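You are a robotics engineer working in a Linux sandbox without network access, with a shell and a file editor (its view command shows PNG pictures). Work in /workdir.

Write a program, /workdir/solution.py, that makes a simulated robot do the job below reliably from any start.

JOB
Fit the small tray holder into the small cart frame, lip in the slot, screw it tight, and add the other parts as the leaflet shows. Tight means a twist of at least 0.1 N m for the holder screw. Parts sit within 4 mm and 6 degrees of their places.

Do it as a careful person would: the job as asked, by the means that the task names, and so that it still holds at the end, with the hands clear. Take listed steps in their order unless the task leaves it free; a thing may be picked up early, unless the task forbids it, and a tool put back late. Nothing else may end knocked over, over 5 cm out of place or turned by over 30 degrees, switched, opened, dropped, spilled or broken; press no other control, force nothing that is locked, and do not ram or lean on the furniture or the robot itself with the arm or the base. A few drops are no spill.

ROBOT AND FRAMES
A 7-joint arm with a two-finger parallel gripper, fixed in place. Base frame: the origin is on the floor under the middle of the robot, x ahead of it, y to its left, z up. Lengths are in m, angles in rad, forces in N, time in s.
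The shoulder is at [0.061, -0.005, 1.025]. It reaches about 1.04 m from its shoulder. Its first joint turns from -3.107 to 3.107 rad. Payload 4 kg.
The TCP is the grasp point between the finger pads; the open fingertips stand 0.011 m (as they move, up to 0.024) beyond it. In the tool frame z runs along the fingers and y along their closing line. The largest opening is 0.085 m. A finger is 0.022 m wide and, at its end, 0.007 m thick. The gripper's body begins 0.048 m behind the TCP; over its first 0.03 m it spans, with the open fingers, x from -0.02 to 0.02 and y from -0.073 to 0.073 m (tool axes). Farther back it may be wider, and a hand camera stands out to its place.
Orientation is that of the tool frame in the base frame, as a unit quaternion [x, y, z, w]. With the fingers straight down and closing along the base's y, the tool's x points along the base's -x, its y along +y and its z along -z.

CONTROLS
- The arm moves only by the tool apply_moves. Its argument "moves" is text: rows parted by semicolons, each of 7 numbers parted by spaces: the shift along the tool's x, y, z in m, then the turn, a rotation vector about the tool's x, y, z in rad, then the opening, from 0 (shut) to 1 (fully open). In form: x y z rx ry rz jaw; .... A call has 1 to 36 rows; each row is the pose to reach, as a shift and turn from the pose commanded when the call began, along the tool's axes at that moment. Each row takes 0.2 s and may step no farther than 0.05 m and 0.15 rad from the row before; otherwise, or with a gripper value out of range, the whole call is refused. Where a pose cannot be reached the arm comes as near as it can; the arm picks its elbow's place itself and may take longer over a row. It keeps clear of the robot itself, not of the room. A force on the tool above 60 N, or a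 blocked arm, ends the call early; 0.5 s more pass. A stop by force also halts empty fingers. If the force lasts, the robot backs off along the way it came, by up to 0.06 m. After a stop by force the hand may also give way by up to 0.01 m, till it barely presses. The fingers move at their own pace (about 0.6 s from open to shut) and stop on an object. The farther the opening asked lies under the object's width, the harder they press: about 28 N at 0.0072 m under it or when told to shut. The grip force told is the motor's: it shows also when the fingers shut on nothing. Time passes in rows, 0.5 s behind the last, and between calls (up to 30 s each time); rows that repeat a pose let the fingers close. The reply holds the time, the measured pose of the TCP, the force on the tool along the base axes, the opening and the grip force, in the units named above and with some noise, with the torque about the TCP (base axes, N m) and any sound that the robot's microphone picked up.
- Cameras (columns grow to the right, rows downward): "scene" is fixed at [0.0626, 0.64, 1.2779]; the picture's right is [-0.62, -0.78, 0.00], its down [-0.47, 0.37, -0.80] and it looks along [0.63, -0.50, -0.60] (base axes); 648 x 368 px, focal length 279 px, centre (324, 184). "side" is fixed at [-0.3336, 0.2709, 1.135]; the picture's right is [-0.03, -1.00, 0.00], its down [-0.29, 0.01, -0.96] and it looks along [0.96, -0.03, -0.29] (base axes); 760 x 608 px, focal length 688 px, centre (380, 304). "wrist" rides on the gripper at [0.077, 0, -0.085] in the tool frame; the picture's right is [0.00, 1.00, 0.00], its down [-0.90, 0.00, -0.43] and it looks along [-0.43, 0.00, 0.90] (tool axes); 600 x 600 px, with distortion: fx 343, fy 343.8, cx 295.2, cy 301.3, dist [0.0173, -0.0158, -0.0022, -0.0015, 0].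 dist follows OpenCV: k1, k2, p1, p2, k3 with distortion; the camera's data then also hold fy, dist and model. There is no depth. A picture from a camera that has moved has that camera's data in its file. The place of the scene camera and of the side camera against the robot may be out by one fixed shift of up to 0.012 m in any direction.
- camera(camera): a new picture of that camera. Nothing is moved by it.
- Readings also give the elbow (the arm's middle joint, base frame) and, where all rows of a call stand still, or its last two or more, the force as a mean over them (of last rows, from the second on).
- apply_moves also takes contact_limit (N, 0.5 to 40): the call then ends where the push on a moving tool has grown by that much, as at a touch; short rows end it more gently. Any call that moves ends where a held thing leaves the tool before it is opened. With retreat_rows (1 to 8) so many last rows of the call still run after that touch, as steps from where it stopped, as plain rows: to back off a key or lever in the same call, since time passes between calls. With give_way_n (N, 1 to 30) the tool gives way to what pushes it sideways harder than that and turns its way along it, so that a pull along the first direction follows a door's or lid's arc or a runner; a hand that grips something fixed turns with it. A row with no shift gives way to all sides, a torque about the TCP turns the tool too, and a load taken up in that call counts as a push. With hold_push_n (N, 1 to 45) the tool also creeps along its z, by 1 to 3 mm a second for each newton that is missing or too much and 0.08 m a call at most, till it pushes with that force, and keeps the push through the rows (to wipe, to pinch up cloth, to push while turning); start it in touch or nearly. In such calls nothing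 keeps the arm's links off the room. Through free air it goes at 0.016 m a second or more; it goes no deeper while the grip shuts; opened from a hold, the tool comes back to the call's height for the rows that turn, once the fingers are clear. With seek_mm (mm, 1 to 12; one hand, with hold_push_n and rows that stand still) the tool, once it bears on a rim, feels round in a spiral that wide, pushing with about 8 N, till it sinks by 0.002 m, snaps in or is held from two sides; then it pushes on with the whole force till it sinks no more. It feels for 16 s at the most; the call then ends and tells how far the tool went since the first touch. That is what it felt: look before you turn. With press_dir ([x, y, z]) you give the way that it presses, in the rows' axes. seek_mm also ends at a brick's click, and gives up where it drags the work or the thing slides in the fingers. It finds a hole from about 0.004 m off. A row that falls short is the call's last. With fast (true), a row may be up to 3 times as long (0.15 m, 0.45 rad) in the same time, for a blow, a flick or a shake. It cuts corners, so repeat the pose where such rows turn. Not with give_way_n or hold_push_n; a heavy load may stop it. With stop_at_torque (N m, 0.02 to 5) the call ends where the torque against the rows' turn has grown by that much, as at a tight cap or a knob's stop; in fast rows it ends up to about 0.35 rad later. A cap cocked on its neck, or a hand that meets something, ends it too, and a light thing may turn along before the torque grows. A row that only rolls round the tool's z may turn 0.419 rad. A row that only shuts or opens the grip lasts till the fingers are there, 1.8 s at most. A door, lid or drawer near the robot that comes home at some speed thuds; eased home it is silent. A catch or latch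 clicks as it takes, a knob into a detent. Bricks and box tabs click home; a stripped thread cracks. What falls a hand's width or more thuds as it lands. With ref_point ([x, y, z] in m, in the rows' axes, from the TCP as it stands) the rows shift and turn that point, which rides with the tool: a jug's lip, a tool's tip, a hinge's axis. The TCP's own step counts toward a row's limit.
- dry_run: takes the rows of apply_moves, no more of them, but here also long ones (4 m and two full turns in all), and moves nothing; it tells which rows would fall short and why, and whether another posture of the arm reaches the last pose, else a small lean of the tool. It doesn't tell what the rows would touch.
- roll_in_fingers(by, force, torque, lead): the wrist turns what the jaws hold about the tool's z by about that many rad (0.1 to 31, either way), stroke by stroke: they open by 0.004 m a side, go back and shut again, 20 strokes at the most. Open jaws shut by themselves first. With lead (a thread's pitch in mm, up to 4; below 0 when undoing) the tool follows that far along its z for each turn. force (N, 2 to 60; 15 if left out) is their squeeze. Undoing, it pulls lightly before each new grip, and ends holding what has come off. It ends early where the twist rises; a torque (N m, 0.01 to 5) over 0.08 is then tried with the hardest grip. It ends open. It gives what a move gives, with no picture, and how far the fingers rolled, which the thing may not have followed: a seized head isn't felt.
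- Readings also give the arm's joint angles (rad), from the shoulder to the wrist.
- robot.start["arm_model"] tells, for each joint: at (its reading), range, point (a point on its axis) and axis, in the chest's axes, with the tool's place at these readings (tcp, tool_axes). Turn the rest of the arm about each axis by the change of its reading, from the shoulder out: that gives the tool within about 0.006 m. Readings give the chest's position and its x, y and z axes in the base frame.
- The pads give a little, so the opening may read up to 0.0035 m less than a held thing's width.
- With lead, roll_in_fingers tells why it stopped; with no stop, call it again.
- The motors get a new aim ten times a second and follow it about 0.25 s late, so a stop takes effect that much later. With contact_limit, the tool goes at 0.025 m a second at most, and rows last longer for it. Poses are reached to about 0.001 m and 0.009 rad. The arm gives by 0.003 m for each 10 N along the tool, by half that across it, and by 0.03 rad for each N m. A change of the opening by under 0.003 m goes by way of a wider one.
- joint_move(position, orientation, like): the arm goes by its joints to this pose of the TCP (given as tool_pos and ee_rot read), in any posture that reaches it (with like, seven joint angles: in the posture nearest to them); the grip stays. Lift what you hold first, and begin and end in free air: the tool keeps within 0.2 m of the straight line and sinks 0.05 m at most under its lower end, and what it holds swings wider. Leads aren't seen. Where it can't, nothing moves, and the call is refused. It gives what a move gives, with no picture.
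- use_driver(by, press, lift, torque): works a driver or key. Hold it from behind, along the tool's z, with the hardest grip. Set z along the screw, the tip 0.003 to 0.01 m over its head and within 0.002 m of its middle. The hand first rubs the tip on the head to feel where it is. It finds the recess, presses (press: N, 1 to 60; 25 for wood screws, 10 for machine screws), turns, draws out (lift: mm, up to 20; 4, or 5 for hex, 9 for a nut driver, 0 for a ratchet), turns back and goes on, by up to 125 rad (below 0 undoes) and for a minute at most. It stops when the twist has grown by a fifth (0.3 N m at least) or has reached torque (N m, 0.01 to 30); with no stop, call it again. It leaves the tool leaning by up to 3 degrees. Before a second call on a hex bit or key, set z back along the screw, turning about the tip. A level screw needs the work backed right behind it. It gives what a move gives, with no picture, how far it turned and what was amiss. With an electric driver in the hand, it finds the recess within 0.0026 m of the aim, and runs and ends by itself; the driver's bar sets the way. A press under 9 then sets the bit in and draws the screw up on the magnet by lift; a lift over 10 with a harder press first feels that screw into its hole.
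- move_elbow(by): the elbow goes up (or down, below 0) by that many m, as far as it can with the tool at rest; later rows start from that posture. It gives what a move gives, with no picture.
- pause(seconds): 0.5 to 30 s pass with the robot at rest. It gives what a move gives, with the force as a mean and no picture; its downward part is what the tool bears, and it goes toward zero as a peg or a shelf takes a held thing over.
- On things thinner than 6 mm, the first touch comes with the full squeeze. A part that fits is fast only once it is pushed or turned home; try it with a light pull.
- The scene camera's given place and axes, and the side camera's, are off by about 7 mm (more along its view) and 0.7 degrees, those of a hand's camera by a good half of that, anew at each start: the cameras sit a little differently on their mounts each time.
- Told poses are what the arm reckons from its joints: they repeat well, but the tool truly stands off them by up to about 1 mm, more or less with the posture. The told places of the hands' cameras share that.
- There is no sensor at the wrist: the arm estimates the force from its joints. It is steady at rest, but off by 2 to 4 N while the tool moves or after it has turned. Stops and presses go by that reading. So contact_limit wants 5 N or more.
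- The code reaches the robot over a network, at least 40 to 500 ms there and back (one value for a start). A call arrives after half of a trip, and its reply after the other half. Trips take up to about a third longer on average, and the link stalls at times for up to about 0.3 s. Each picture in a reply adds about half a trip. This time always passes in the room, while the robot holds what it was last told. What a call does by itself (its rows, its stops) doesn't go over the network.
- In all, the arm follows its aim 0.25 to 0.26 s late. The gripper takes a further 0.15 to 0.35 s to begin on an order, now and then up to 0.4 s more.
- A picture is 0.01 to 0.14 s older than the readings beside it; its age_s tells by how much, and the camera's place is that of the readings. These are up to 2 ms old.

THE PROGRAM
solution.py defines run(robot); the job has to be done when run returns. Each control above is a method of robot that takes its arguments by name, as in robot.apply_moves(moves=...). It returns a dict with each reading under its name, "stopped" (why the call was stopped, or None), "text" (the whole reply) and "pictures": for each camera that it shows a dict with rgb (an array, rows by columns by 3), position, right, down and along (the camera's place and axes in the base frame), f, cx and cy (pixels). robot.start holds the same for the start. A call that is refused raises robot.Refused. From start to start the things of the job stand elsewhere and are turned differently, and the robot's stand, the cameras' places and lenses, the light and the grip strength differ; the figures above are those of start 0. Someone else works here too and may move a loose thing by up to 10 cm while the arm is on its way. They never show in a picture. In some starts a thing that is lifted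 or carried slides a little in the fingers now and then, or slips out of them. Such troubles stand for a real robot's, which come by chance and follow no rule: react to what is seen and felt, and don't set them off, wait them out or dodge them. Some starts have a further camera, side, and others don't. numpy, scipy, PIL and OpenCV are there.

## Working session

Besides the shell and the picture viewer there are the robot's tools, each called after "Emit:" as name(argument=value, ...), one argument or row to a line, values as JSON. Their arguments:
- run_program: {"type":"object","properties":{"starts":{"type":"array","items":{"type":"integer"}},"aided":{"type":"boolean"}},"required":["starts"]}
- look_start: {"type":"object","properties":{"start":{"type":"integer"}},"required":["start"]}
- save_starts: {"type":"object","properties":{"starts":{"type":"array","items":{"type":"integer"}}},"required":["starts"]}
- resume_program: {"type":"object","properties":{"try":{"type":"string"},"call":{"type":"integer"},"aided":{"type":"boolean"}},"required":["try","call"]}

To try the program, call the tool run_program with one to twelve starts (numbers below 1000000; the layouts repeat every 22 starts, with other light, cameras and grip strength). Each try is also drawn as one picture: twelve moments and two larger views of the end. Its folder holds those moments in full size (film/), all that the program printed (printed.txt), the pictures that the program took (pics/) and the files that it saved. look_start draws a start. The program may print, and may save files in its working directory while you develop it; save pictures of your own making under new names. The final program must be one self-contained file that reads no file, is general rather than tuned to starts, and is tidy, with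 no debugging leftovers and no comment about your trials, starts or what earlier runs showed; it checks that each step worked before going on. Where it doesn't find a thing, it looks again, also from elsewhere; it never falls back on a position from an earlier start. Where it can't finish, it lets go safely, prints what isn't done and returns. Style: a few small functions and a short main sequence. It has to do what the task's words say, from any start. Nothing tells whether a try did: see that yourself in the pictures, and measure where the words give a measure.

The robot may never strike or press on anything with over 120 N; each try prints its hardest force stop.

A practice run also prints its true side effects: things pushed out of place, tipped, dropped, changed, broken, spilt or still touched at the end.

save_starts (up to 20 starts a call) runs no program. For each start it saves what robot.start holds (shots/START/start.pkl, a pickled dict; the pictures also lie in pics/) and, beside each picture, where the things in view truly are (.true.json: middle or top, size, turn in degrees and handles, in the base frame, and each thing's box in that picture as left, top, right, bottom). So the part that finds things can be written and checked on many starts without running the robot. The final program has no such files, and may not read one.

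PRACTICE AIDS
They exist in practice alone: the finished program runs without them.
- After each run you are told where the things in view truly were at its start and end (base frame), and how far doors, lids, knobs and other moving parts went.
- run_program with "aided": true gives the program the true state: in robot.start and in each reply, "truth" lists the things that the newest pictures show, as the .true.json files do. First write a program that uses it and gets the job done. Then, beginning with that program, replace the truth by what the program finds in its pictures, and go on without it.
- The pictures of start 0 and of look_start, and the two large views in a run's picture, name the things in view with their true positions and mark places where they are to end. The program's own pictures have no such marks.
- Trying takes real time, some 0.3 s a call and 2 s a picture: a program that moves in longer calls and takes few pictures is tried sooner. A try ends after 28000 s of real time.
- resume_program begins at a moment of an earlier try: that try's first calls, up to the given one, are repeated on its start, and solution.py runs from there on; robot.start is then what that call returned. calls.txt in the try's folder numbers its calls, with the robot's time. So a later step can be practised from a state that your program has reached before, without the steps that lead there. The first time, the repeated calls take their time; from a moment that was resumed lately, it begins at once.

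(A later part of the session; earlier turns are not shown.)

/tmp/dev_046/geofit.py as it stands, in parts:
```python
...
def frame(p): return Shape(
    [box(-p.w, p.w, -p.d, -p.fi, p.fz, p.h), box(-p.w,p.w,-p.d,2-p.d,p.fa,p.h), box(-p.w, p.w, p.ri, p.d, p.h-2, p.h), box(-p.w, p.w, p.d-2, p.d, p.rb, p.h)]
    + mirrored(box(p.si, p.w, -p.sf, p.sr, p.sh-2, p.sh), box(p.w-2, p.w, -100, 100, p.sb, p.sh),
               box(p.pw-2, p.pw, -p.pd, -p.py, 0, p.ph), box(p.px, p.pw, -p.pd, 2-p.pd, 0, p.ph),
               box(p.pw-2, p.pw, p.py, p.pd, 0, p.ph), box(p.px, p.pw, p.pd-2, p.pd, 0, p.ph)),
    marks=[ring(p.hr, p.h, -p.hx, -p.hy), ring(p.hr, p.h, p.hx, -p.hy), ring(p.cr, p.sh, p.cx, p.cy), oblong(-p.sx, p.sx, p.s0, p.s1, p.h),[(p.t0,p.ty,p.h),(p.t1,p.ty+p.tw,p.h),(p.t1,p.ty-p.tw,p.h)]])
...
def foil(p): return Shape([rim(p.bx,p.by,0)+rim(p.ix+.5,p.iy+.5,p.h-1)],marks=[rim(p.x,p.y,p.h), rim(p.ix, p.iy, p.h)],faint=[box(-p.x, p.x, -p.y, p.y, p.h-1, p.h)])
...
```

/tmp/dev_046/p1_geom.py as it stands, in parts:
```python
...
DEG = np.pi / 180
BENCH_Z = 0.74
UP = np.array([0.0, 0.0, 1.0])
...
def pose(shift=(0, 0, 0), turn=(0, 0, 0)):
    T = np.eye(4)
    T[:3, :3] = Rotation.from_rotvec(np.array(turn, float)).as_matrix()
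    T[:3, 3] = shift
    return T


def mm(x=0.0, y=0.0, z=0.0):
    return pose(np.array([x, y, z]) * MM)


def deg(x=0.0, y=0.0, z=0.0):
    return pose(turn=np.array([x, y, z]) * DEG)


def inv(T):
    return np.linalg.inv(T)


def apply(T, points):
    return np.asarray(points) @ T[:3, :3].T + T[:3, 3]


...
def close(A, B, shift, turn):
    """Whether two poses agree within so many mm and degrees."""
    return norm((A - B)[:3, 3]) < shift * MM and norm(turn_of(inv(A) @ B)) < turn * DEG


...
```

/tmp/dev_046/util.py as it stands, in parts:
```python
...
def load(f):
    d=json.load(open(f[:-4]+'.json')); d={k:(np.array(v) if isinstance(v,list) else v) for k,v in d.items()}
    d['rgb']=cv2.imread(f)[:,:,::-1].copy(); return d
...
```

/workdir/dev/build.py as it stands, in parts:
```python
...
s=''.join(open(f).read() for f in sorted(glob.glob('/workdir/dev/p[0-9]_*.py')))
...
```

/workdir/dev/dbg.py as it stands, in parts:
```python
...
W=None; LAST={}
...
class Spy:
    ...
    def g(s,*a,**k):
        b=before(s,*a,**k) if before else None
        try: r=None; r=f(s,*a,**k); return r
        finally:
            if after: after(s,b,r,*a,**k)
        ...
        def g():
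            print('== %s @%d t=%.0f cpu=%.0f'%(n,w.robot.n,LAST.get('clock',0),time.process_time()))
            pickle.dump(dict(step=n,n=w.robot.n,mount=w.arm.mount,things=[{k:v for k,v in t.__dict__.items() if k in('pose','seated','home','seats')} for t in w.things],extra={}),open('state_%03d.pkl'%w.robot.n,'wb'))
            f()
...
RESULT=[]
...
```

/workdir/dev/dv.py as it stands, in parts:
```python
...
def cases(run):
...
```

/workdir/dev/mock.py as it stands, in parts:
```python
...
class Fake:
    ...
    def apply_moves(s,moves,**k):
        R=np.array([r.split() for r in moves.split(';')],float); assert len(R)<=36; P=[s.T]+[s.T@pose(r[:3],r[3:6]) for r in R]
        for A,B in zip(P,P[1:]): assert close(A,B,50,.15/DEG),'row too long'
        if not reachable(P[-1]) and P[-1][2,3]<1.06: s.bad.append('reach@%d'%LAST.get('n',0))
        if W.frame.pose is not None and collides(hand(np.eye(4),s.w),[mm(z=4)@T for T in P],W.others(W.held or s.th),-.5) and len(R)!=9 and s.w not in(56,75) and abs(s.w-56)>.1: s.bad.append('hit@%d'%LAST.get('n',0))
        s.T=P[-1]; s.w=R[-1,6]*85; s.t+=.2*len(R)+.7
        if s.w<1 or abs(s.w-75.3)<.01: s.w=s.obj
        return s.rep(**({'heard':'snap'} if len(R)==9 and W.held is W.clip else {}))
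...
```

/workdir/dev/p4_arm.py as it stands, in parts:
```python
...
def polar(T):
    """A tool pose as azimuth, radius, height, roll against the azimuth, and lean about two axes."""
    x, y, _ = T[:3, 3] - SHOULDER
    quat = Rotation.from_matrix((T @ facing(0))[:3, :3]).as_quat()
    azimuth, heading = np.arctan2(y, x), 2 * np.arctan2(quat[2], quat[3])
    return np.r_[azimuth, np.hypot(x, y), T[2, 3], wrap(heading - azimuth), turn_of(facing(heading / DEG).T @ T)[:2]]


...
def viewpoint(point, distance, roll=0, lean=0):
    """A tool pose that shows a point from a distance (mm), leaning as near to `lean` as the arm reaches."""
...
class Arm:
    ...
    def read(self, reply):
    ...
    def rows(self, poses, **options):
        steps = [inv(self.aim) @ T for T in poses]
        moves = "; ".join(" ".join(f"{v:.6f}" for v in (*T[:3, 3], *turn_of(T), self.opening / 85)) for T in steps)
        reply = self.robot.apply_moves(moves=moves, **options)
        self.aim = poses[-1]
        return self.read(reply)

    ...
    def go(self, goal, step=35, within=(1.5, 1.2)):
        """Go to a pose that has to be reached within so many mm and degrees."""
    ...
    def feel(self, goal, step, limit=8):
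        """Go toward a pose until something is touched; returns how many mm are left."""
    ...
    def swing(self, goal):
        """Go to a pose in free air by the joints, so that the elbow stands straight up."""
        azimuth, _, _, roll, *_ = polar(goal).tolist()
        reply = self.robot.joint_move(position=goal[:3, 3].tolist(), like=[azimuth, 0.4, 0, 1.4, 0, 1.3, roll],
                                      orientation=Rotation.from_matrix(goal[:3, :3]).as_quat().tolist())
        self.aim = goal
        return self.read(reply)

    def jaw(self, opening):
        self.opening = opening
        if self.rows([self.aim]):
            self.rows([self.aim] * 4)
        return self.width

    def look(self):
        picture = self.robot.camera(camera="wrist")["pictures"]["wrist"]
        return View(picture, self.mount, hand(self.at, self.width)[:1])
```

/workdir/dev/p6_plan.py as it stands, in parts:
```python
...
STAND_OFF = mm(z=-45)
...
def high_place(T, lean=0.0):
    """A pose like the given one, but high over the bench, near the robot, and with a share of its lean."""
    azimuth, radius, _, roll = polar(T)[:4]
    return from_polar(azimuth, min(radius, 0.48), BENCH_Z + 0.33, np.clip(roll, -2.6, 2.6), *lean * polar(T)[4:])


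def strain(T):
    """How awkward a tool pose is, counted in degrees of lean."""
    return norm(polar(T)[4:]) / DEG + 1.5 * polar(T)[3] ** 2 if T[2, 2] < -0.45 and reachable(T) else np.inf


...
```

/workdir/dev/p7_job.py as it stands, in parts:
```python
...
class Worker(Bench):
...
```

View /tmp/m.png

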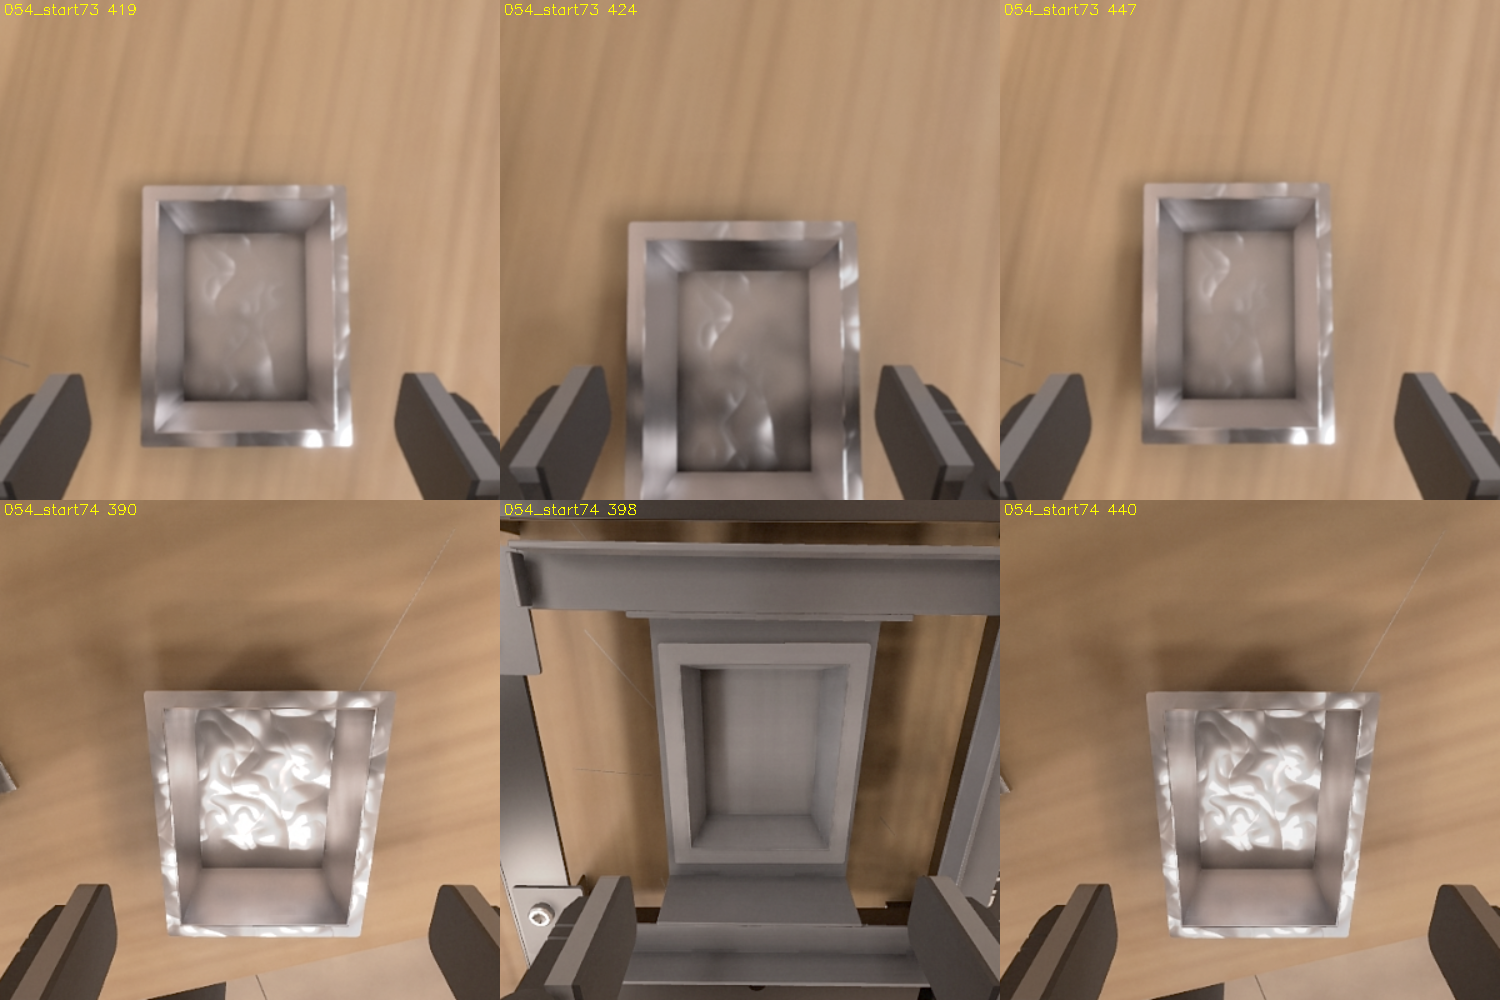

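```bash
cd /workdir; cat dev/build.py dev/truth.py dev/from_case.py; python - <<'E'
import pickle
c=pickle.load(open('/workdir/runs/054_start74/cases.pkl','rb'))
for k in c:
    if k['n']==390: print([t for t in k['truth'] if 'foil' in t['name']])
E
head -60 dev/p1_geom.py
```

```text
import sys,glob
a=dict(x.split('=') for x in sys.argv[1:])
s=''.join(open(f).read() for f in sorted(glob.glob('/workdir/dev/p[0-9]_*.py')))
if not a.get('final'):
    s+='\nMAXF=%s'%a.get('maxf',4)+'\nSTATE=%r\nSKIP=%r\n'%(open(a['state'],'rb').read() if 'state' in a else None,a['skip'].split(',') if 'skip' in a else [])+open('/workdir/dev/dbg.py').read()
    if 'drop' in a: s+='\nDROP=%r;FAST=%s\n'%(a['drop'].split(','),a.get('fast',1))+open('/workdir/dev/drop.py').read()
    if 'extra' in a: s+=open(a['extra']).read()
open('/workdir/solution.py','w').write(s); compile(s,'s','exec')
import pickle,glob,numpy as np,os
def run_of(s): return glob.glob('/workdir/runs/01[56]_start%d'%(s%22))[0]
def truth_of(s):
    d=run_of(s); f=glob.glob(d+'/**/truth.pkl',recursive=True)[0]; out=[]
    for t in pickle.load(open(f,'rb')):
        if not any(t['name']==u['name'] and np.linalg.norm(np.subtract(t['centre'],u['centre']))<.01 for u in out): out.append(t)
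    return out
# usage: from_case.py RUN N < body  -> builds solution.py that restores the case at call N and runs body(w)
import sys,pickle,subprocess
run,n=sys.argv[1],int(sys.argv[2])
c=[c for c in pickle.load(open('/workdir/runs/%s/cases.pkl'%run,'rb')) if c['n']<=n and c['name']!='frame'][-1]
open('/tmp/x.py','w').write('''
CASE=pickle.loads(%r)
%s
def steps(w):
    global W; W=w; c=CASE; w.arm.mount[:]=c['mount']; w.robot.n=LAST['n']=%d; w.arm.opening=min(85,w.arm.width)
    for t,T in zip(w.things,c['poses']): t.pose=T
    th=next(t for t in w.things if t.name==c['name'])
    if c['kind']=='hold': w.held=th; w.grip=Grip(c['tool'],c['width'],c['width']+18,0,0); w.arm.opening=0
    return [('x',lambda:body(w))]
'''%(pickle.dumps(c),sys.stdin.read(),n))
subprocess.run('python /workdir/dev/build.py extra=/tmp/x.py',shell=True)
[{'name': 'foil insert', 'centre': [0.447, 0.098, 0.756], 'size': [0.097, 0.077, 0.033], 'yaw': -152.0, 'tilt': 0, 'foot_top_z': [0.74, 0.773]}]
"""Assemble the grease catcher: holder, two screws, cup, foil, tray, strainer, clip."""
from collections import namedtuple
from contextlib import suppress
from dataclasses import dataclass
from functools import lru_cache
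from itertools import islice, product

import cv2
import numpy as np
from scipy.spatial import ConvexHull
from scipy.spatial.transform import Rotation

MM = 0.001
DEG = np.pi / 180
BENCH_Z = 0.74
UP = np.array([0.0, 0.0, 1.0])
SHOULDER = np.array([0.061, -0.005, 1.025])
UPPER_ARM, FOREARM, HAND_LENGTH = 0.4208, 0.3143, 0.3095


# ---------------------------------------------------------------- poses (4 x 4)

def pose(shift=(0, 0, 0), turn=(0, 0, 0)):
    T = np.eye(4)
    T[:3, :3] = Rotation.from_rotvec(np.array(turn, float)).as_matrix()
    T[:3, 3] = shift
    return T


def mm(x=0.0, y=0.0, z=0.0):
    return pose(np.array([x, y, z]) * MM)


def deg(x=0.0, y=0.0, z=0.0):
    return pose(turn=np.array([x, y, z]) * DEG)


def inv(T):
    return np.linalg.inv(T)


def apply(T, points):
    return np.asarray(points) @ T[:3, :3].T + T[:3, 3]


def turn_of(T):
    return Rotation.from_matrix(T[:3, :3]).as_rotvec()


def norm(v):
    return np.linalg.norm(v, axis=-1)


def unit(v):
    return v / np.maximum(norm(v), 1e-12)[..., None]


def wrap(angle):
    return (angle + np.pi) % (2 * np.pi) - np.pi
```

```bash
cd /workdir; cat > /tmp/fx.py <<'E'

def find_foil(w):
    arm=w.arm
    for az in (30,-30,0,60,-60):
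        L=[t for t in LAST.get('truth',[]) if 'foil' in t['name']]
        if L: break
        arm.swing(viewpoint(apply(deg(z=az),(0.55,0,BENCH_Z)),500,lean=8)); arm.look()
    t=[t for t in LAST['truth'] if 'foil' in t['name']][0]
    return pose((*t['centre'][:2],BENCH_Z),t['yaw']*DEG*UP)
def body(w):
    arm=w.arm; w.frame.pose=np.eye(4); T=find_foil(w); g=min(w.foil.grips,key=lambda g:strain(T@g.tool)); tool=T@g.tool
    arm.swing(high_place(tool)); arm.go(tool@mm(z=-120),20,(10,5)); arm.go(tool@STAND_OFF,10); arm.look(); arm.feel(tool,3)
    print('lean',(polar(tool)[3:]/DEG).round())
    rng=np.random.default_rng(int(abs(T[0,3])*1e4)); y=0
    for k in range(40):
        d=0 if k<3 else rng.uniform(0,min(3,k*.15))*(-1 if y>0 else 1); y+=d; before=arm.at
        arm.go(tool@mm(0,y),3); dd=(inv(before)@arm.at)[1,3]*1000
        arm.opening=75.3; s=arm.rows([arm.aim]); a=(arm.width,LAST['gripper_force']); s2=arm.rows([arm.aim]*3); b=(arm.width,LAST['gripper_force'])
        print('T%d d%.1f'%(k,dd),'%.1f/%.1f'%a,'%.1f/%.1f'%b,s[:50],s2[:50])
        arm.jaw(85)
        if b[1]<0.3: break
    arm.go(tool@STAND_OFF,10); arm.look(); RESULT.append(k)
def steps(w):
    global W; W=w; LAST.update(w.robot.start); LAST['n']=0
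    return [('x',lambda:body(w))]
Worker.withdraw=lambda s:None
E
python dev/build.py extra=/tmp/fx.py
```

```text
(no output)
```

Emit:
run_program(
  starts=[74,73,57,62,65,76],
  aided=true,
)

```text
start 74: the program ran to its end; ended at 27 s after 15 calls; force stops 0; side effects: gc liner broken; picture: runs/055_start74/film.png
truly, at the start (base frame, m): small tray holder middle [0.126, 0.472, 0.769], turned 70.0 degrees; grease cup middle [0.339, 0.337, 0.755], turned 150.0 degrees; foil insert middle [0.447, 0.098, 0.756], turned -152.0 degrees; small drip tray middle [0.627, 0.177, 0.763], turned 117.0 degrees; drain strainer middle [0.207, 0.787, 0.754], turned -117.0 degrees; holder screw middle [0.395, 0.423, 0.751], turned 65.0 degrees; holder screw middle [0.351, 0.447, 0.751], turned 25.0 degrees; hose clip middle [0.318, 0.666, 0.749], turned 73.0 degrees
truly, at the end (base frame, m): small tray holder middle [0.126, 0.472, 0.769], turned 70.0 degrees; grease cup middle [0.339, 0.337, 0.755], turned 150.0 degrees; foil insert middle [0.447, 0.098, 0.756], turned -152.0 degrees; small drip tray middle [0.627, 0.177, 0.763], turned 117.0 degrees; drain strainer middle [0.207, 0.787, 0.754], turned -117.0 degrees; holder screw middle [0.395, 0.423, 0.751], turned 65.0 degrees; holder screw middle [0.351, 0.447, 0.751], turned 25.0 degrees; hose clip middle [0.318, 0.666, 0.749], turned 73.0 degrees
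END calls 15 [1]

start 73: the program ran to its end; ended at 27 s after 15 calls; force stops 0; side effects: gc liner broken; picture: runs/055_start73/film.png
truly, at the start (base frame, m): small tray holder middle [0.337, -0.144, 0.769], turned -87.0 degrees; grease cup middle [0.303, -0.65, 0.755], turned 65.0 degrees; foil insert middle [0.304, -0.828, 0.756], turned 102.0 degrees; small drip tray middle [0.532, -0.684, 0.763], turned 55.0 degrees; drain strainer middle [0.393, -0.465, 0.754], turned 7.0 degrees; holder screw middle [0.513, -0.405, 0.751], turned 123.0 degrees; holder screw middle [0.604, 0.032, 0.751], turned -74.0 degrees; hose clip middle [0.358, -0.361, 0.757], turned -158.0 degrees
truly, at the end (base frame, m): small tray holder middle [0.337, -0.144, 0.769], turned -87.0 degrees; grease cup middle [0.303, -0.65, 0.755], turned 65.0 degrees; foil insert middle [0.304, -0.829, 0.756], turned 102.0 degrees; small drip tray middle [0.532, -0.684, 0.763], turned 55.0 degrees; drain strainer middle [0.393, -0.465, 0.754], turned 7.0 degrees; holder screw middle [0.604, 0.032, 0.751], turned -74.0 degrees; hose clip middle [0.358, -0.361, 0.757], turned -158.0 degrees; caster fork middle [0.387, -1.198, 0.76], turned -90.0 degrees
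END calls 15 [1]

start 57: the program ran to its end; ended at 200 s after 167 calls; force stops 0; side effects: none; picture: runs/055_start57/film.png
truly, at the start (base frame, m): small tray holder middle [0.429, 0.17, 0.769], turned -99.0 degrees; grease cup middle [0.39, -0.352, 0.755], turned 111.0 degrees; foil insert middle [0.388, -0.53, 0.756], turned 151.0 degrees; small drip tray middle [0.628, -0.449, 0.763], turned 37.0 degrees; drain strainer middle [0.696, 0.019, 0.754], turned 121.0 degrees; holder screw middle [0.499, -0.063, 0.751], turned -177.0 degrees; holder screw middle [0.572, 0.08, 0.751], turned 92.0 degrees; hose clip middle [0.683, 0.283, 0.757], turned 109.0 degrees; cross screwdriver middle [0.467, 0.324, 0.755], turned -10.0 degrees
truly, at the end (base frame, m): small tray holder middle [0.429, 0.17, 0.769], turned -99.0 degrees; grease cup middle [0.39, -0.352, 0.755], turned 111.0 degrees; foil insert middle [0.388, -0.532, 0.756], turned 151.0 degrees; small drip tray middle [0.628, -0.449, 0.763], turned 37.0 degrees; drain strainer middle [0.696, 0.019, 0.754], turned 121.0 degrees; holder screw middle [0.572, 0.08, 0.751], turned 92.0 degrees; hose clip middle [0.683, 0.283, 0.757], turned 109.0 degrees; caster fork middle [0.487, -0.898, 0.76], turned -90.0 degrees
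END calls 167 [39]

start 62: the program ran to its end; ended at 36 s after 19 calls; force stops 0; side effects: none; picture: runs/055_start62/film.png
truly, at the start (base frame, m): small tray holder middle [0.374, 0.126, 0.769], turned -92.0 degrees; grease cup middle [0.42, -0.349, 0.755], turned 50.0 degrees; foil insert middle [0.342, -0.561, 0.756], turned -19.0 degrees; small drip tray middle [0.593, -0.429, 0.763], turned 1.0 degrees; drain strainer middle [0.527, -0.171, 0.754], turned -127.0 degrees; holder screw middle [0.509, -0.077, 0.751], turned -101.0 degrees; holder screw middle [0.512, 0.162, 0.751], turned 15.0 degrees; hose clip middle [0.398, -0.014, 0.757], turned -146.0 degrees; grease catcher leaflet middle [0.788, -0.115, 0.873], turned -90.0 degrees; cross screwdriver middle [0.465, 0.269, 0.755], turned 2.0 degrees
truly, at the end (base frame, m): small tray holder middle [0.374, 0.126, 0.769], turned -92.0 degrees; grease cup middle [0.42, -0.349, 0.755], turned 50.0 degrees; foil insert middle [0.342, -0.561, 0.756], turned -19.0 degrees; small drip tray middle [0.593, -0.429, 0.763], turned 1.0 degrees; drain strainer middle [0.527, -0.171, 0.754], turned -127.0 degrees; holder screw middle [0.509, -0.077, 0.751], turned -101.0 degrees; holder screw middle [0.512, 0.162, 0.751], turned 15.0 degrees; hose clip middle [0.398, -0.014, 0.757], turned -146.0 degrees; caster fork middle [0.437, -0.948, 0.76], turned -90.0 degrees
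END calls 19 [2]

start 65: the program ran to its end; ended at 42 s after 27 calls; force stops 0; side effects: gc liner broken; picture: runs/055_start65/film.png
truly, at the start (base frame, m): small tray holder middle [0.341, 0.302, 0.769], turned -58.0 degrees; grease cup middle [0.618, -0.072, 0.755], turned 112.0 degrees; foil insert middle [0.704, -0.195, 0.756], turned -27.0 degrees; small drip tray middle [0.857, -0.039, 0.763], turned -121.0 degrees; drain strainer middle [0.657, 0.118, 0.754], turned -23.0 degrees; holder screw middle [0.497, 0.499, 0.751], turned -37.0 degrees; holder screw middle [0.524, 0.567, 0.751], turned -84.0 degrees; hose clip middle [0.585, 0.432, 0.757], turned -92.0 degrees
truly, at the end (base frame, m): small tray holder middle [0.341, 0.302, 0.769], turned -58.0 degrees; grease cup middle [0.618, -0.072, 0.755], turned 112.0 degrees; foil insert middle [0.705, -0.196, 0.756], turned -27.0 degrees; small drip tray middle [0.857, -0.039, 0.763], turned -121.0 degrees; drain strainer middle [0.657, 0.118, 0.754], turned -23.0 degrees; holder screw middle [0.497, 0.499, 0.751], turned -37.0 degrees; holder screw middle [0.524, 0.567, 0.751], turned -84.0 degrees; hose clip middle [0.585, 0.432, 0.757], turned -92.0 degrees
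END calls 27 [4]

start 76: the program ran to its end; ended at 217 s after 167 calls; force stops 0; side effects: none; picture: runs/055_start76/film.png
truly, at the start (base frame, m): small tray holder middle [0.406, 0.334, 0.769], turned -85.0 degrees; grease cup middle [0.37, -0.215, 0.755], turned 115.0 degrees; foil insert middle [0.32, -0.361, 0.756], turned -65.0 degrees; small drip tray middle [0.575, -0.264, 0.763], turned 178.0 degrees; drain strainer middle [0.622, 0.126, 0.754], turned 5.0 degrees; holder screw middle [0.327, 0.092, 0.751], turned 14.0 degrees; holder screw middle [0.488, 0.088, 0.751], turned 43.0 degrees; hose clip middle [0.745, 0.313, 0.757], turned 63.0 degrees
truly, at the end (base frame, m): small tray holder middle [0.406, 0.334, 0.769], turned -85.0 degrees; grease cup middle [0.37, -0.215, 0.755], turned 115.0 degrees; foil insert middle [0.321, -0.361, 0.756], turned -65.0 degrees; small drip tray middle [0.575, -0.264, 0.763], turned 178.0 degrees; drain strainer middle [0.622, 0.126, 0.754], turned 5.0 degrees; holder screw middle [0.327, 0.092, 0.751], turned 14.0 degrees; hose clip middle [0.745, 0.313, 0.757], turned 63.0 degrees; caster fork middle [0.437, -0.748, 0.76], turned -90.0 degrees
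END calls 167 [39]
```

```bash
cd /workdir; for s in 74 73 62 65; do echo $s; grep -E "^T|lean" runs/055_start$s/log.txt | cut -c1-150; done; for s in 57 76; do echo $s; grep -E "^T|lean" runs/055_start$s/log.txt | tr '\n' ';' | cut -c1-1300; echo; done; cat runs/055_start74/calls.txt | tr '\n' ';'; echo; head -30 runs/055_start57/calls.txt | tr '\n' ';'
```

```text
74
lean [13.  0. -0.]
T0 d-0.1 76.0/1.7 76.0/1.7  
T1 d-0.0 73.6/14.1 76.0/0.1  stopped in row 3: the held thing left the tool; th
73
lean [-4. -0. 30.]
T0 d0.1 75.9/2.1 75.9/1.7  
T1 d-0.0 70.3/9.3 75.2/0.0  stopped in row 1: the held thing left the tool; th
62
lean [44.  0.  0.]
T0 d0.1 75.9/1.6 75.9/2.0  
T1 d0.1 75.9/1.7 75.9/1.7  
T2 d0.1 76.3/0.8 76.3/0.1  
65
lean [-11.   0.   0.]
T0 d-0.0 76.0/2.0 76.0/1.8  
T1 d-0.0 76.3/1.1 76.3/1.3  
T2 d-0.1 76.0/1.8 76.0/2.4  
T3 d0.0 75.2/2.4 75.2/4.2  
T4 d0.0 69.1/8.9 75.2/0.1  stopped in row 2: the held thing left the tool; th
57
lean [29. -0. -0.];T0 d0.0 75.9/2.1 75.9/2.5  ;T1 d0.1 75.9/2.3 75.9/2.0  ;T2 d-0.0 75.9/1.6 75.9/1.5  ;T3 d0.0 75.9/2.1 75.9/1.9  ;T4 d0.0 75.9/1.9 75.9/1.4  ;T5 d0.0 75.9/1.6 75.9/1.6  ;T6 d-0.0 75.9/2.0 75.9/1.9  ;T7 d-0.0 75.9/1.9 75.9/2.3  ;T8 d-0.0 75.9/1.6 75.9/1.6  ;T9 d-0.0 75.9/1.2 75.9/1.7  ;T10 d0.0 75.9/1.8 75.9/1.6  ;T11 d1.2 75.9/1.5 75.9/1.3  ;T12 d-1.3 75.9/1.7 75.9/1.5  ;T13 d2.1 75.9/1.9 75.9/1.4  ;T14 d-0.0 75.9/1.5 75.9/1.5  ;T15 d-1.3 75.9/2.3 75.9/2.2  ;T16 d0.1 75.9/1.6 75.9/2.3  ;T17 d-1.1 75.9/2.0 75.9/2.3  ;T18 d0.1 75.9/1.8 75.9/2.4  ;T19 d2.9 75.9/2.1 75.9/1.9  ;T20 d-1.4 75.9/1.6 75.9/1.9  ;T21 d0.4 75.9/1.7 75.9/2.2  ;T22 d-0.0 75.9/1.7 75.9/2.2  ;T23 d0.6 75.9/1.9 75.9/1.9  ;T24 d-0.0 75.9/1.8 75.9/2.0  ;T25 d-1.2 75.9/2.0 75.9/1.7  ;T26 d1.6 75.9/1.5 75.9/2.1  ;T27 d-1.2 75.9/1.7 75.9/2.0  ;T28 d1.4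 75.9/1.5 75.9/2.3  ;T29 d-1.3 75.9/1.9 75.9/1.7  ;T30 d-1.7 75.9/1.4 75.9/1.5  ;T31 d2.2 75.9/1.5 75.9/1.9  ;T32 d0.1 75.9/1.5 75.9/2.0  ;T33 d-0.7 75.9/2.1 75.9/2.4  ;T34 d2.0 75.9/1.5 75.9/1.6  ;T35 d-3.0 75.9/1.8 75.9/1.3  ;T36 d1.9 75.9/1.6 75.9/2.7  ;T37 d-1.4 75.9/1.9 75.9/2.1  ;T38 d2.6 75.9/2.1 75.9/2.0  ;T39 d0.1 75.9/1.3 75.9/2.5  ;

76
lean [-11.   0.   0.];T0 d-0.0 75.9/2.6 75.9/2.2  ;T1 d-0.0 75.9/1.1 75.9/2.4  ;T2 d-0.1 75.9/2.2 75.9/1.6  ;T3 d0.0 75.9/2.1 75.9/2.3  ;T4 d-1.2 75.9/1.6 75.9/1.6  ;T5 d0.0 75.9/1.6 75.9/2.3  ;T6 d-0.0 75.9/1.7 75.9/1.7  ;T7 d0.9 76.4/1.7 76.4/1.0  ;T8 d0.0 75.9/2.1 75.9/1.9  ;T9 d-0.8 75.9/1.5 75.9/1.9  ;T10 d1.0 75.9/1.8 75.9/1.9  ;T11 d-0.0 75.9/1.7 75.9/2.0  ;T12 d-1.2 75.9/1.8 75.9/1.4  ;T13 d0.0 75.9/1.7 75.9/1.8  ;T14 d0.0 75.9/2.2 75.9/1.4  ;T15 d-0.8 75.9/1.2 75.9/1.3  ;T16 d1.5 75.9/1.4 75.9/1.3  ;T17 d-1.4 75.9/1.5 75.9/2.4  ;T18 d1.2 75.9/1.2 75.9/2.0  ;T19 d2.5 75.9/1.2 75.9/1.5  ;T20 d-1.1 75.9/1.5 75.9/2.0  ;T21 d-0.8 75.9/1.7 75.9/1.6  ;T22 d0.0 75.9/1.8 75.9/2.0  ;T23 d-2.4 75.9/1.7 75.9/1.3  ;T24 d1.2 75.9/1.5 75.9/1.3  ;T25 d1.2 76.4/0.8 76.4/1.3  ;T26 d-1.8 75.9/1.5 75.9/2.2  ;T27 d1.8 75.9/1.1 75.9/1.9  ;T28 d0.0 75.9/2.2 75.9/1.3  ;T29 d0.0 75.9/1.7 75.9/2.3  ;T30 d-2.0 76.4/1.8 76.4/1.2  ;T31 d0.0 75.9/2.3 75.9/1.9  ;T32 d2.6 75.9/1.6 75.9/1.9  ;T33 d-0.9 76.4/1.0 76.4/1.3  ;T34 d2.0 75.7/1.5 75.9/1.8  ;T35 d0.0 75.9/1.3 75.9/1.5  ;T36 d-2.2 76.4/1.3 76.4/1.0  ;T37 d0.0 75.9/2.2 75.9/2.3  ;T38 d1.0 75.9/2.3 75.9/2.0  ;T39 d-0.9 76.4/0.7 76.4/1.2  ;

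1 7.3 s joint_move;2 9.8 s apply_moves;3 12.2 s apply_moves;4 12.3 s camera;5 16.3 s apply_moves;6 17.3 s apply_moves;7 18.4 s apply_moves;8 19.6 s apply_moves;9 20.8 s apply_moves;10 21.8 s apply_moves;11 22.9 s apply_moves;12 24.0 s apply_moves;13 25.2 s apply_moves;14 26.9 s apply_moves;15 27.0 s camera;
1 6.8 s joint_move;2 9.8 s apply_moves;3 12.2 s apply_moves;4 12.3 s camera;5 16.4 s apply_moves;6 17.4 s apply_moves;7 18.4 s apply_moves;8 19.6 s apply_moves;9 20.8 s apply_moves;10 21.8 s apply_moves;11 22.8 s apply_moves;12 24.0 s apply_moves;13 25.2 s apply_moves;14 26.2 s apply_moves;15 27.2 s apply_moves;16 28.4 s apply_moves;17 29.6 s apply_moves;18 30.6 s apply_moves;19 31.6 s apply_moves;20 32.8 s apply_moves;21 34.2 s apply_moves;22 35.2 s apply_moves;23 36.2 s apply_moves;24 37.4 s apply_moves;25 38.6 s apply_moves;26 39.6 s apply_moves;27 40.8 s apply_moves;28 42.0 s apply_moves;29 43.2 s apply_moves;30 44.2 s apply_moves;
```

```bash
cd /workdir; python - <<'E'
s=open('/tmp/fx.py').read()
a=s.index("    print('lean'"); b=s.index("    arm.go(tool@STAND_OFF,10); arm.look(); RESULT")
s=s[:a].replace("; arm.feel(tool,3)","")+'''    def rd(): return '%.1f/%.1f'%(arm.width,LAST['gripper_force'])
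    def ramp(ws):
        s=arm.read(w.robot.apply_moves(moves='; '.join('0 0 0 0 0 0 %.5f'%(x/85) for x in ws))); arm.opening=ws[-1]; return s
    out=[]
    for k in range(25):
        t=LAST['clock']; ramp([75.3]); out.append(rd()+'/%.1f'%(LAST['clock']-t)); ramp([85])
    print('FREE',*out); print(LAST['text'])
    arm.feel(tool,3)
    for k in range(25):
        s=ramp(list(np.linspace(84,75.3,10))); a=rd(); s2=ramp([75.3]*3); f=LAST['gripper_force']
        print('T%d'%k,a,rd(),s[:50],s2[:50])
        arm.jaw(85)
        if f<0.3: break
'''+s[b:]
open('/tmp/fx2.py','w').write(s)
E
python dev/build.py extra=/tmp/fx2.py
```

```text
(no output)
```

Emit:
run_program(
  starts=[74,73,65],
  aided=true,
)

```text
start 74: the program ran to its end; ended at 79 s after 60 calls; force stops 0; side effects: none; picture: runs/056_start74/film.png
truly, at the start (base frame, m): small tray holder middle [0.126, 0.472, 0.769], turned 70.0 degrees; grease cup middle [0.339, 0.337, 0.755], turned 150.0 degrees; foil insert middle [0.447, 0.098, 0.756], turned -152.0 degrees; small drip tray middle [0.627, 0.177, 0.763], turned 117.0 degrees; drain strainer middle [0.207, 0.787, 0.754], turned -117.0 degrees; holder screw middle [0.395, 0.423, 0.751], turned 65.0 degrees; holder screw middle [0.351, 0.447, 0.751], turned 25.0 degrees; hose clip middle [0.318, 0.666, 0.749], turned 73.0 degrees
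truly, at the end (base frame, m): small tray holder middle [0.126, 0.472, 0.769], turned 70.0 degrees; grease cup middle [0.339, 0.337, 0.755], turned 150.0 degrees; foil insert middle [0.479, 0.036, 0.756], turned -152.0 degrees; small drip tray middle [0.627, 0.177, 0.763], turned 117.0 degrees; drain strainer middle [0.207, 0.787, 0.754], turned -117.0 degrees; holder screw middle [0.395, 0.423, 0.751], turned 65.0 degrees; holder screw middle [0.351, 0.447, 0.751], turned 25.0 degrees; hose clip middle [0.318, 0.666, 0.749], turned 73.0 degrees
END calls 60 [0]

start 73: the program ran to its end; ended at 82 s after 60 calls; force stops 0; side effects: gc liner broken; picture: runs/056_start73/film.png
truly, at the start (base frame, m): small tray holder middle [0.337, -0.144, 0.769], turned -87.0 degrees; grease cup middle [0.303, -0.65, 0.755], turned 65.0 degrees; foil insert middle [0.304, -0.828, 0.756], turned 102.0 degrees; small drip tray middle [0.532, -0.684, 0.763], turned 55.0 degrees; drain strainer middle [0.393, -0.465, 0.754], turned 7.0 degrees; holder screw middle [0.513, -0.405, 0.751], turned 123.0 degrees; holder screw middle [0.604, 0.032, 0.751], turned -74.0 degrees; hose clip middle [0.358, -0.361, 0.757], turned -158.0 degrees
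truly, at the end (base frame, m): small tray holder middle [0.337, -0.144, 0.769], turned -87.0 degrees; grease cup middle [0.303, -0.65, 0.755], turned 65.0 degrees; foil insert middle [0.305, -0.829, 0.756], turned 102.0 degrees; small drip tray middle [0.532, -0.684, 0.763], turned 55.0 degrees; drain strainer middle [0.393, -0.465, 0.754], turned 7.0 degrees; holder screw middle [0.604, 0.032, 0.751], turned -74.0 degrees; hose clip middle [0.358, -0.361, 0.757], turned -158.0 degrees; caster fork middle [0.387, -1.198, 0.76], turned -90.0 degrees
END calls 60 [0]

start 65: the program ran to its end; ended at 83 s after 60 calls; force stops 0; side effects: gc liner broken; picture: runs/056_start65/film.png
truly, at the start (base frame, m): small tray holder middle [0.341, 0.302, 0.769], turned -58.0 degrees; grease cup middle [0.618, -0.072, 0.755], turned 112.0 degrees; foil insert middle [0.704, -0.195, 0.756], turned -27.0 degrees; small drip tray middle [0.857, -0.039, 0.763], turned -121.0 degrees; drain strainer middle [0.657, 0.118, 0.754], turned -23.0 degrees; holder screw middle [0.497, 0.499, 0.751], turned -37.0 degrees; holder screw middle [0.524, 0.567, 0.751], turned -84.0 degrees; hose clip middle [0.585, 0.432, 0.757], turned -92.0 degrees
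truly, at the end (base frame, m): small tray holder middle [0.341, 0.302, 0.769], turned -58.0 degrees; grease cup middle [0.618, -0.072, 0.755], turned 112.0 degrees; foil insert middle [0.705, -0.195, 0.756], turned -27.0 degrees; small drip tray middle [0.857, -0.039, 0.763], turned -121.0 degrees; drain strainer middle [0.657, 0.118, 0.754], turned -23.0 degrees; holder screw middle [0.497, 0.499, 0.751], turned -37.0 degrees; holder screw middle [0.524, 0.567, 0.751], turned -84.0 degrees; hose clip middle [0.585, 0.432, 0.757], turned -92.0 degrees
END calls 60 [0]
```

```bash
cd /workdir; for s in 74 73 65; do echo $s; grep -E "^FREE" runs/056_start$s/log.txt; grep -E "^T[0-9]" runs/056_start$s/log.txt | tr '\n' ';' | cut -c1-900; echo; done; grep -A12 FREE runs/056_start74/log.txt | tail -12 | cut -c1-200
```

```text
74
FREE 75.2/0.1/1.3 75.2/0.0/1.3 75.2/0.2/1.1 75.2/0.0/1.2 75.2/0.2/1.0 75.2/0.1/1.1 75.2/0.0/1.2 75.2/0.1/1.2 75.2/0.1/1.1 75.2/0.0/1.0 75.2/0.1/1.2 75.2/0.0/1.1 75.2/0.0/1.2 75.2/0.1/1.0 75.2/0.0/1.1 75.2/0.0/1.2 75.2/0.0/1.4 75.2/0.1/0.9 75.2/0.1/1.2 75.2/0.0/1.0 75.2/0.1/1.1 75.2/0.1/1.0 75.2/0.0/1.2 75.2/0.1/1.1 75.2/0.1/1.2
T0 75.2/0.0 75.2/0.1  ;

73
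FREE 75.2/0.0/1.2 75.2/0.1/1.1 75.2/0.1/1.2 75.2/0.1/1.2 75.2/0.1/1.1 75.2/0.0/1.2 75.2/0.0/1.0 75.2/0.1/1.1 75.2/0.0/1.0 75.2/0.0/1.2 75.2/0.1/1.1 75.2/0.1/1.2 75.2/0.0/1.2 75.2/0.1/1.2 75.2/0.1/1.2 75.2/0.0/1.2 75.2/0.0/1.6 75.2/0.0/1.2 75.2/0.0/1.0 75.2/0.0/1.2 75.2/0.2/1.2 75.2/0.0/1.2 75.2/0.1/1.2 75.2/0.1/1.2 75.2/0.1/1.2
T0 75.2/0.0 75.2/0.1 stopped in row 10: the held thing left the tool; t ;

65
FREE 75.2/0.0/1.4 75.2/0.0/1.2 75.2/0.0/1.2 75.2/0.1/1.2 75.2/0.2/1.2 75.2/0.1/1.2 75.2/0.1/1.2 75.2/0.0/1.1 75.2/0.1/1.2 75.2/0.0/1.2 75.2/0.1/1.0 75.2/0.2/1.0 75.2/0.1/1.2 75.2/0.1/1.0 75.2/0.1/1.2 75.2/0.0/1.0 75.2/0.0/1.0 75.2/0.0/1.2 75.2/0.0/1.0 75.2/0.1/1.1 75.2/0.1/1.2 75.2/0.0/1.1 75.2/0.0/1.2 75.2/0.0/1.0 75.2/0.0/1.2
T0 76.0/0.0 76.0/0.1 stopped in row 10: the held thing left the tool; t ;

clock: 68.6
tool_pos: [0.4467, 0.098, 0.8256]
ee_rot: [0.97, 0.244, -0.002, 0.0]
ft_force: [-4.7, -0.8, -1.2]
mean force: [-4.69, -0.81, -1.19]
wrist_torque: [0.23, -0.51, -0.26]
grip_width: 0.0853
gripper_force: 0.1
joint angles: [0.166, 0.536, -0.11, 1.97, 0.096, 0.644, 0.154]
elbow: [0.2721, 0.03, 1.3871]
joints allow a turn about the tool's z of: [4.363, -3.84]
chest position: [-0.0001, -0.0001, 1.0248]
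```

```bash
cd /workdir; cat > /tmp/fxh.py <<'E'

def find_foil(w):
    arm=w.arm
    for az in (30,-30,0,60,-60):
        L=[t for t in LAST.get('truth',[]) if 'foil' in t['name']]
        if L: break
        arm.swing(viewpoint(apply(deg(z=az),(0.55,0,BENCH_Z)),500,lean=8)); arm.look()
    t=[t for t in LAST['truth'] if 'foil' in t['name']][0]
    return pose((*t['centre'][:2],BENCH_Z),t['yaw']*DEG*UP)
def rd(): return '%.1f/%.1f'%(W.arm.width,LAST['gripper_force'])
def ramp(ws):
    s=W.arm.read(W.robot.apply_moves(moves='; '.join('0 0 0 0 0 0 %.5f'%(x/85) for x in ws))); W.arm.opening=ws[-1]; return s
def body(w):
    arm=w.arm; w.frame.pose=np.eye(4); ramp([0,0,0]); print('T shut',rd()); ramp([85]); T=find_foil(w)
    for k in range(3):
        g=min(w.foil.grips,key=lambda g:strain(T@g.tool)); tool=T@g.tool
        if not k: arm.swing(high_place(tool))
        arm.go(tool@mm(z=-120),20,(10,5)); arm.go(tool@STAND_OFF,10); arm.look(); U=find_foil(w)
        if close(T,U,2,2): break
        T=U
    arm.feel(tool,3); trials(w)
    arm.go(tool@STAND_OFF,10); arm.look()
def steps(w):
    global W; W=w; LAST.update(w.robot.start); LAST['n']=0
    return [('x',lambda:body(w))]
Worker.withdraw=lambda s:None
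E
cat /tmp/fxh.py - > /tmp/fx3.py <<'E'
def trials(w):
    for ask in (77.2,76.9,76.6,76.3,76.0,75.7,75.4):
        out=[]
        for k in range(10):
            s=ramp([ask]); out.append(rd()); bad=s or LAST['gripper_force']>5
            ramp([85 if k%2 else 83.5])
            if bad: break
        print('T',ask,*out,s[:40])
        if bad: break
E
python dev/build.py extra=/tmp/fx3.py
```

```text
(no output)
```

Emit:
run_program(
  starts=[74,73,65,84,97,71],
  aided=true,
)

```text
start 74: the program ran to its end; ended at 172 s after 139 calls; force stops 0; side effects: gc liner broken; picture: runs/057_start74/film.png
truly, at the start (base frame, m): small tray holder middle [0.126, 0.472, 0.769], turned 70.0 degrees; grease cup middle [0.339, 0.337, 0.755], turned 150.0 degrees; foil insert middle [0.447, 0.098, 0.756], turned -152.0 degrees; small drip tray middle [0.627, 0.177, 0.763], turned 117.0 degrees; drain strainer middle [0.207, 0.787, 0.754], turned -117.0 degrees; holder screw middle [0.395, 0.423, 0.751], turned 65.0 degrees; holder screw middle [0.351, 0.447, 0.751], turned 25.0 degrees; hose clip middle [0.318, 0.666, 0.749], turned 73.0 degrees
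truly, at the end (base frame, m): small tray holder middle [0.126, 0.472, 0.769], turned 70.0 degrees; grease cup middle [0.339, 0.337, 0.755], turned 150.0 degrees; foil insert middle [0.473, 0.182, 0.756], turned -155.0 degrees; small drip tray middle [0.627, 0.177, 0.763], turned 117.0 degrees; drain strainer middle [0.207, 0.787, 0.754], turned -117.0 degrees; holder screw middle [0.395, 0.423, 0.751], turned 65.0 degrees; holder screw middle [0.351, 0.447, 0.751], turned 25.0 degrees; hose clip middle [0.318, 0.666, 0.749], turned 73.0 degrees; grease catcher leaflet middle [0.604, 0.586, 0.873], turned -51.0 degrees
END calls 139 []

start 73: the program ran to its end; ended at 163 s after 131 calls; force stops 0; side effects: gc liner broken; picture: runs/057_start73/film.png
truly, at the start (base frame, m): small tray holder middle [0.337, -0.144, 0.769], turned -87.0 degrees; grease cup middle [0.303, -0.65, 0.755], turned 65.0 degrees; foil insert middle [0.304, -0.828, 0.756], turned 102.0 degrees; small drip tray middle [0.532, -0.684, 0.763], turned 55.0 degrees; drain strainer middle [0.393, -0.465, 0.754], turned 7.0 degrees; holder screw middle [0.513, -0.405, 0.751], turned 123.0 degrees; holder screw middle [0.604, 0.032, 0.751], turned -74.0 degrees; hose clip middle [0.358, -0.361, 0.757], turned -158.0 degrees
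truly, at the end (base frame, m): small tray holder middle [0.337, -0.144, 0.769], turned -87.0 degrees; grease cup middle [0.303, -0.65, 0.755], turned 65.0 degrees; foil insert middle [0.305, -0.832, 0.756], turned 102.0 degrees; small drip tray middle [0.532, -0.684, 0.763], turned 55.0 degrees; drain strainer middle [0.393, -0.465, 0.754], turned 7.0 degrees; holder screw middle [0.604, 0.032, 0.751], turned -74.0 degrees; hose clip middle [0.358, -0.361, 0.757], turned -158.0 degrees; caster fork middle [0.387, -1.198, 0.76], turned -90.0 degrees
END calls 131 []

start 65: the program ran to its end; ended at 176 s after 140 calls; force stops 0; side effects: gc liner broken; picture: runs/057_start65/film.png
truly, at the start (base frame, m): small tray holder middle [0.341, 0.302, 0.769], turned -58.0 degrees; grease cup middle [0.618, -0.072, 0.755], turned 112.0 degrees; foil insert middle [0.704, -0.195, 0.756], turned -27.0 degrees; small drip tray middle [0.857, -0.039, 0.763], turned -121.0 degrees; drain strainer middle [0.657, 0.118, 0.754], turned -23.0 degrees; holder screw middle [0.497, 0.499, 0.751], turned -37.0 degrees; holder screw middle [0.524, 0.567, 0.751], turned -84.0 degrees; hose clip middle [0.585, 0.432, 0.757], turned -92.0 degrees
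truly, at the end (base frame, m): small tray holder middle [0.341, 0.302, 0.769], turned -58.0 degrees; grease cup middle [0.618, -0.072, 0.755], turned 112.0 degrees; foil insert middle [0.76, -0.23, 0.756], turned -26.0 degrees; small drip tray middle [0.857, -0.039, 0.763], turned -121.0 degrees; drain strainer middle [0.657, 0.118, 0.754], turned -23.0 degrees; holder screw middle [0.497, 0.499, 0.751], turned -37.0 degrees; holder screw middle [0.524, 0.567, 0.751], turned -84.0 degrees; hose clip middle [0.585, 0.432, 0.757], turned -92.0 degrees; caster fork middle [1.121, -0.432, 0.76], turned -45.0 degrees
END calls 140 []

start 84: the program ran to its end; ended at 185 s after 136 calls; force stops 0; side effects: gc liner broken; picture: runs/057_start84/film.png
truly, at the start (base frame, m): small tray holder middle [0.374, 0.126, 0.769], turned -92.0 degrees; grease cup middle [0.42, -0.349, 0.755], turned 50.0 degrees; foil insert middle [0.342, -0.561, 0.756], turned -19.0 degrees; small drip tray middle [0.593, -0.429, 0.763], turned 1.0 degrees; drain strainer middle [0.527, -0.171, 0.754], turned -127.0 degrees; holder screw middle [0.509, -0.077, 0.751], turned -101.0 degrees; holder screw middle [0.512, 0.162, 0.751], turned 15.0 degrees; hose clip middle [0.398, -0.014, 0.757], turned -146.0 degrees
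truly, at the end (base frame, m): small tray holder middle [0.374, 0.126, 0.769], turned -92.0 degrees; grease cup middle [0.42, -0.349, 0.755], turned 50.0 degrees; foil insert middle [0.309, -0.507, 0.756], turned -19.0 degrees; small drip tray middle [0.593, -0.429, 0.763], turned 1.0 degrees; drain strainer middle [0.527, -0.171, 0.754], turned -127.0 degrees; holder screw middle [0.512, 0.162, 0.751], turned 15.0 degrees; hose clip middle [0.398, -0.014, 0.757], turned -146.0 degrees
END calls 136 []

start 97: the program ran to its end; ended at 184 s after 133 calls; force stops 0; side effects: gc liner broken; picture: runs/057_start97/film.png
truly, at the start (base frame, m): small tray holder middle [0.395, 0.023, 0.769], turned -90.0 degrees; grease cup middle [0.337, -0.465, 0.755], turned -168.0 degrees; foil insert middle [0.422, -0.684, 0.756], turned -38.0 degrees; small drip tray middle [0.557, -0.435, 0.763], turned -22.0 degrees; drain strainer middle [0.546, 0.238, 0.754], turned -71.0 degrees; holder screw middle [0.5, -0.29, 0.751], turned -144.0 degrees; hose clip middle [0.517, -0.228, 0.757], turned -58.0 degrees
truly, at the end (base frame, m): small tray holder middle [0.395, 0.023, 0.769], turned -90.0 degrees; grease cup middle [0.337, -0.465, 0.755], turned -168.0 degrees; foil insert middle [0.422, -0.685, 0.756], turned -38.0 degrees; small drip tray middle [0.557, -0.435, 0.763], turned -22.0 degrees; drain strainer middle [0.546, 0.238, 0.754], turned -71.0 degrees; holder screw middle [0.5, -0.29, 0.751], turned -144.0 degrees; hose clip middle [0.517, -0.228, 0.757], turned -58.0 degrees; caster fork middle [0.437, -0.998, 0.76], turned -90.0 degrees; caster fork middle [0.437, -1.064, 0.76], turned -90.0 degrees; axle rail middle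 [0.539, -1.092, 0.747], turned -90.0 degrees; liners carton middle [0.852, -0.646, 0.805], turned -88.0 degrees
END calls 133 []

start 71: the program ran to its end; ended at 198 s after 143 calls; force stops 0; side effects: gc liner broken; picture: runs/057_start71/film.png
truly, at the start (base frame, m): small tray holder middle [0.482, 0.101, 0.769], turned -166.0 degrees; grease cup middle [0.396, -0.292, 0.755], turned 109.0 degrees; foil insert middle [0.439, -0.527, 0.756], turned -156.0 degrees; small drip tray middle [0.638, -0.425, 0.763], turned -134.0 degrees; drain strainer middle [0.744, -0.053, 0.754], turned 73.0 degrees; holder screw middle [0.575, -0.224, 0.751], turned 175.0 degrees; holder screw middle [0.607, -0.111, 0.751], turned 22.0 degrees
truly, at the end (base frame, m): small tray holder middle [0.482, 0.101, 0.769], turned -166.0 degrees; grease cup middle [0.396, -0.292, 0.755], turned 109.0 degrees; foil insert middle [0.439, -0.528, 0.756], turned -156.0 degrees; small drip tray middle [0.638, -0.425, 0.763], turned -134.0 degrees; drain strainer middle [0.744, -0.053, 0.754], turned 73.0 degrees; holder screw middle [0.575, -0.224, 0.751], turned 175.0 degrees; holder screw middle [0.607, -0.111, 0.751], turned 22.0 degrees; caster fork middle [0.537, -0.948, 0.76], turned -90.0 degrees
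END calls 143 []
```

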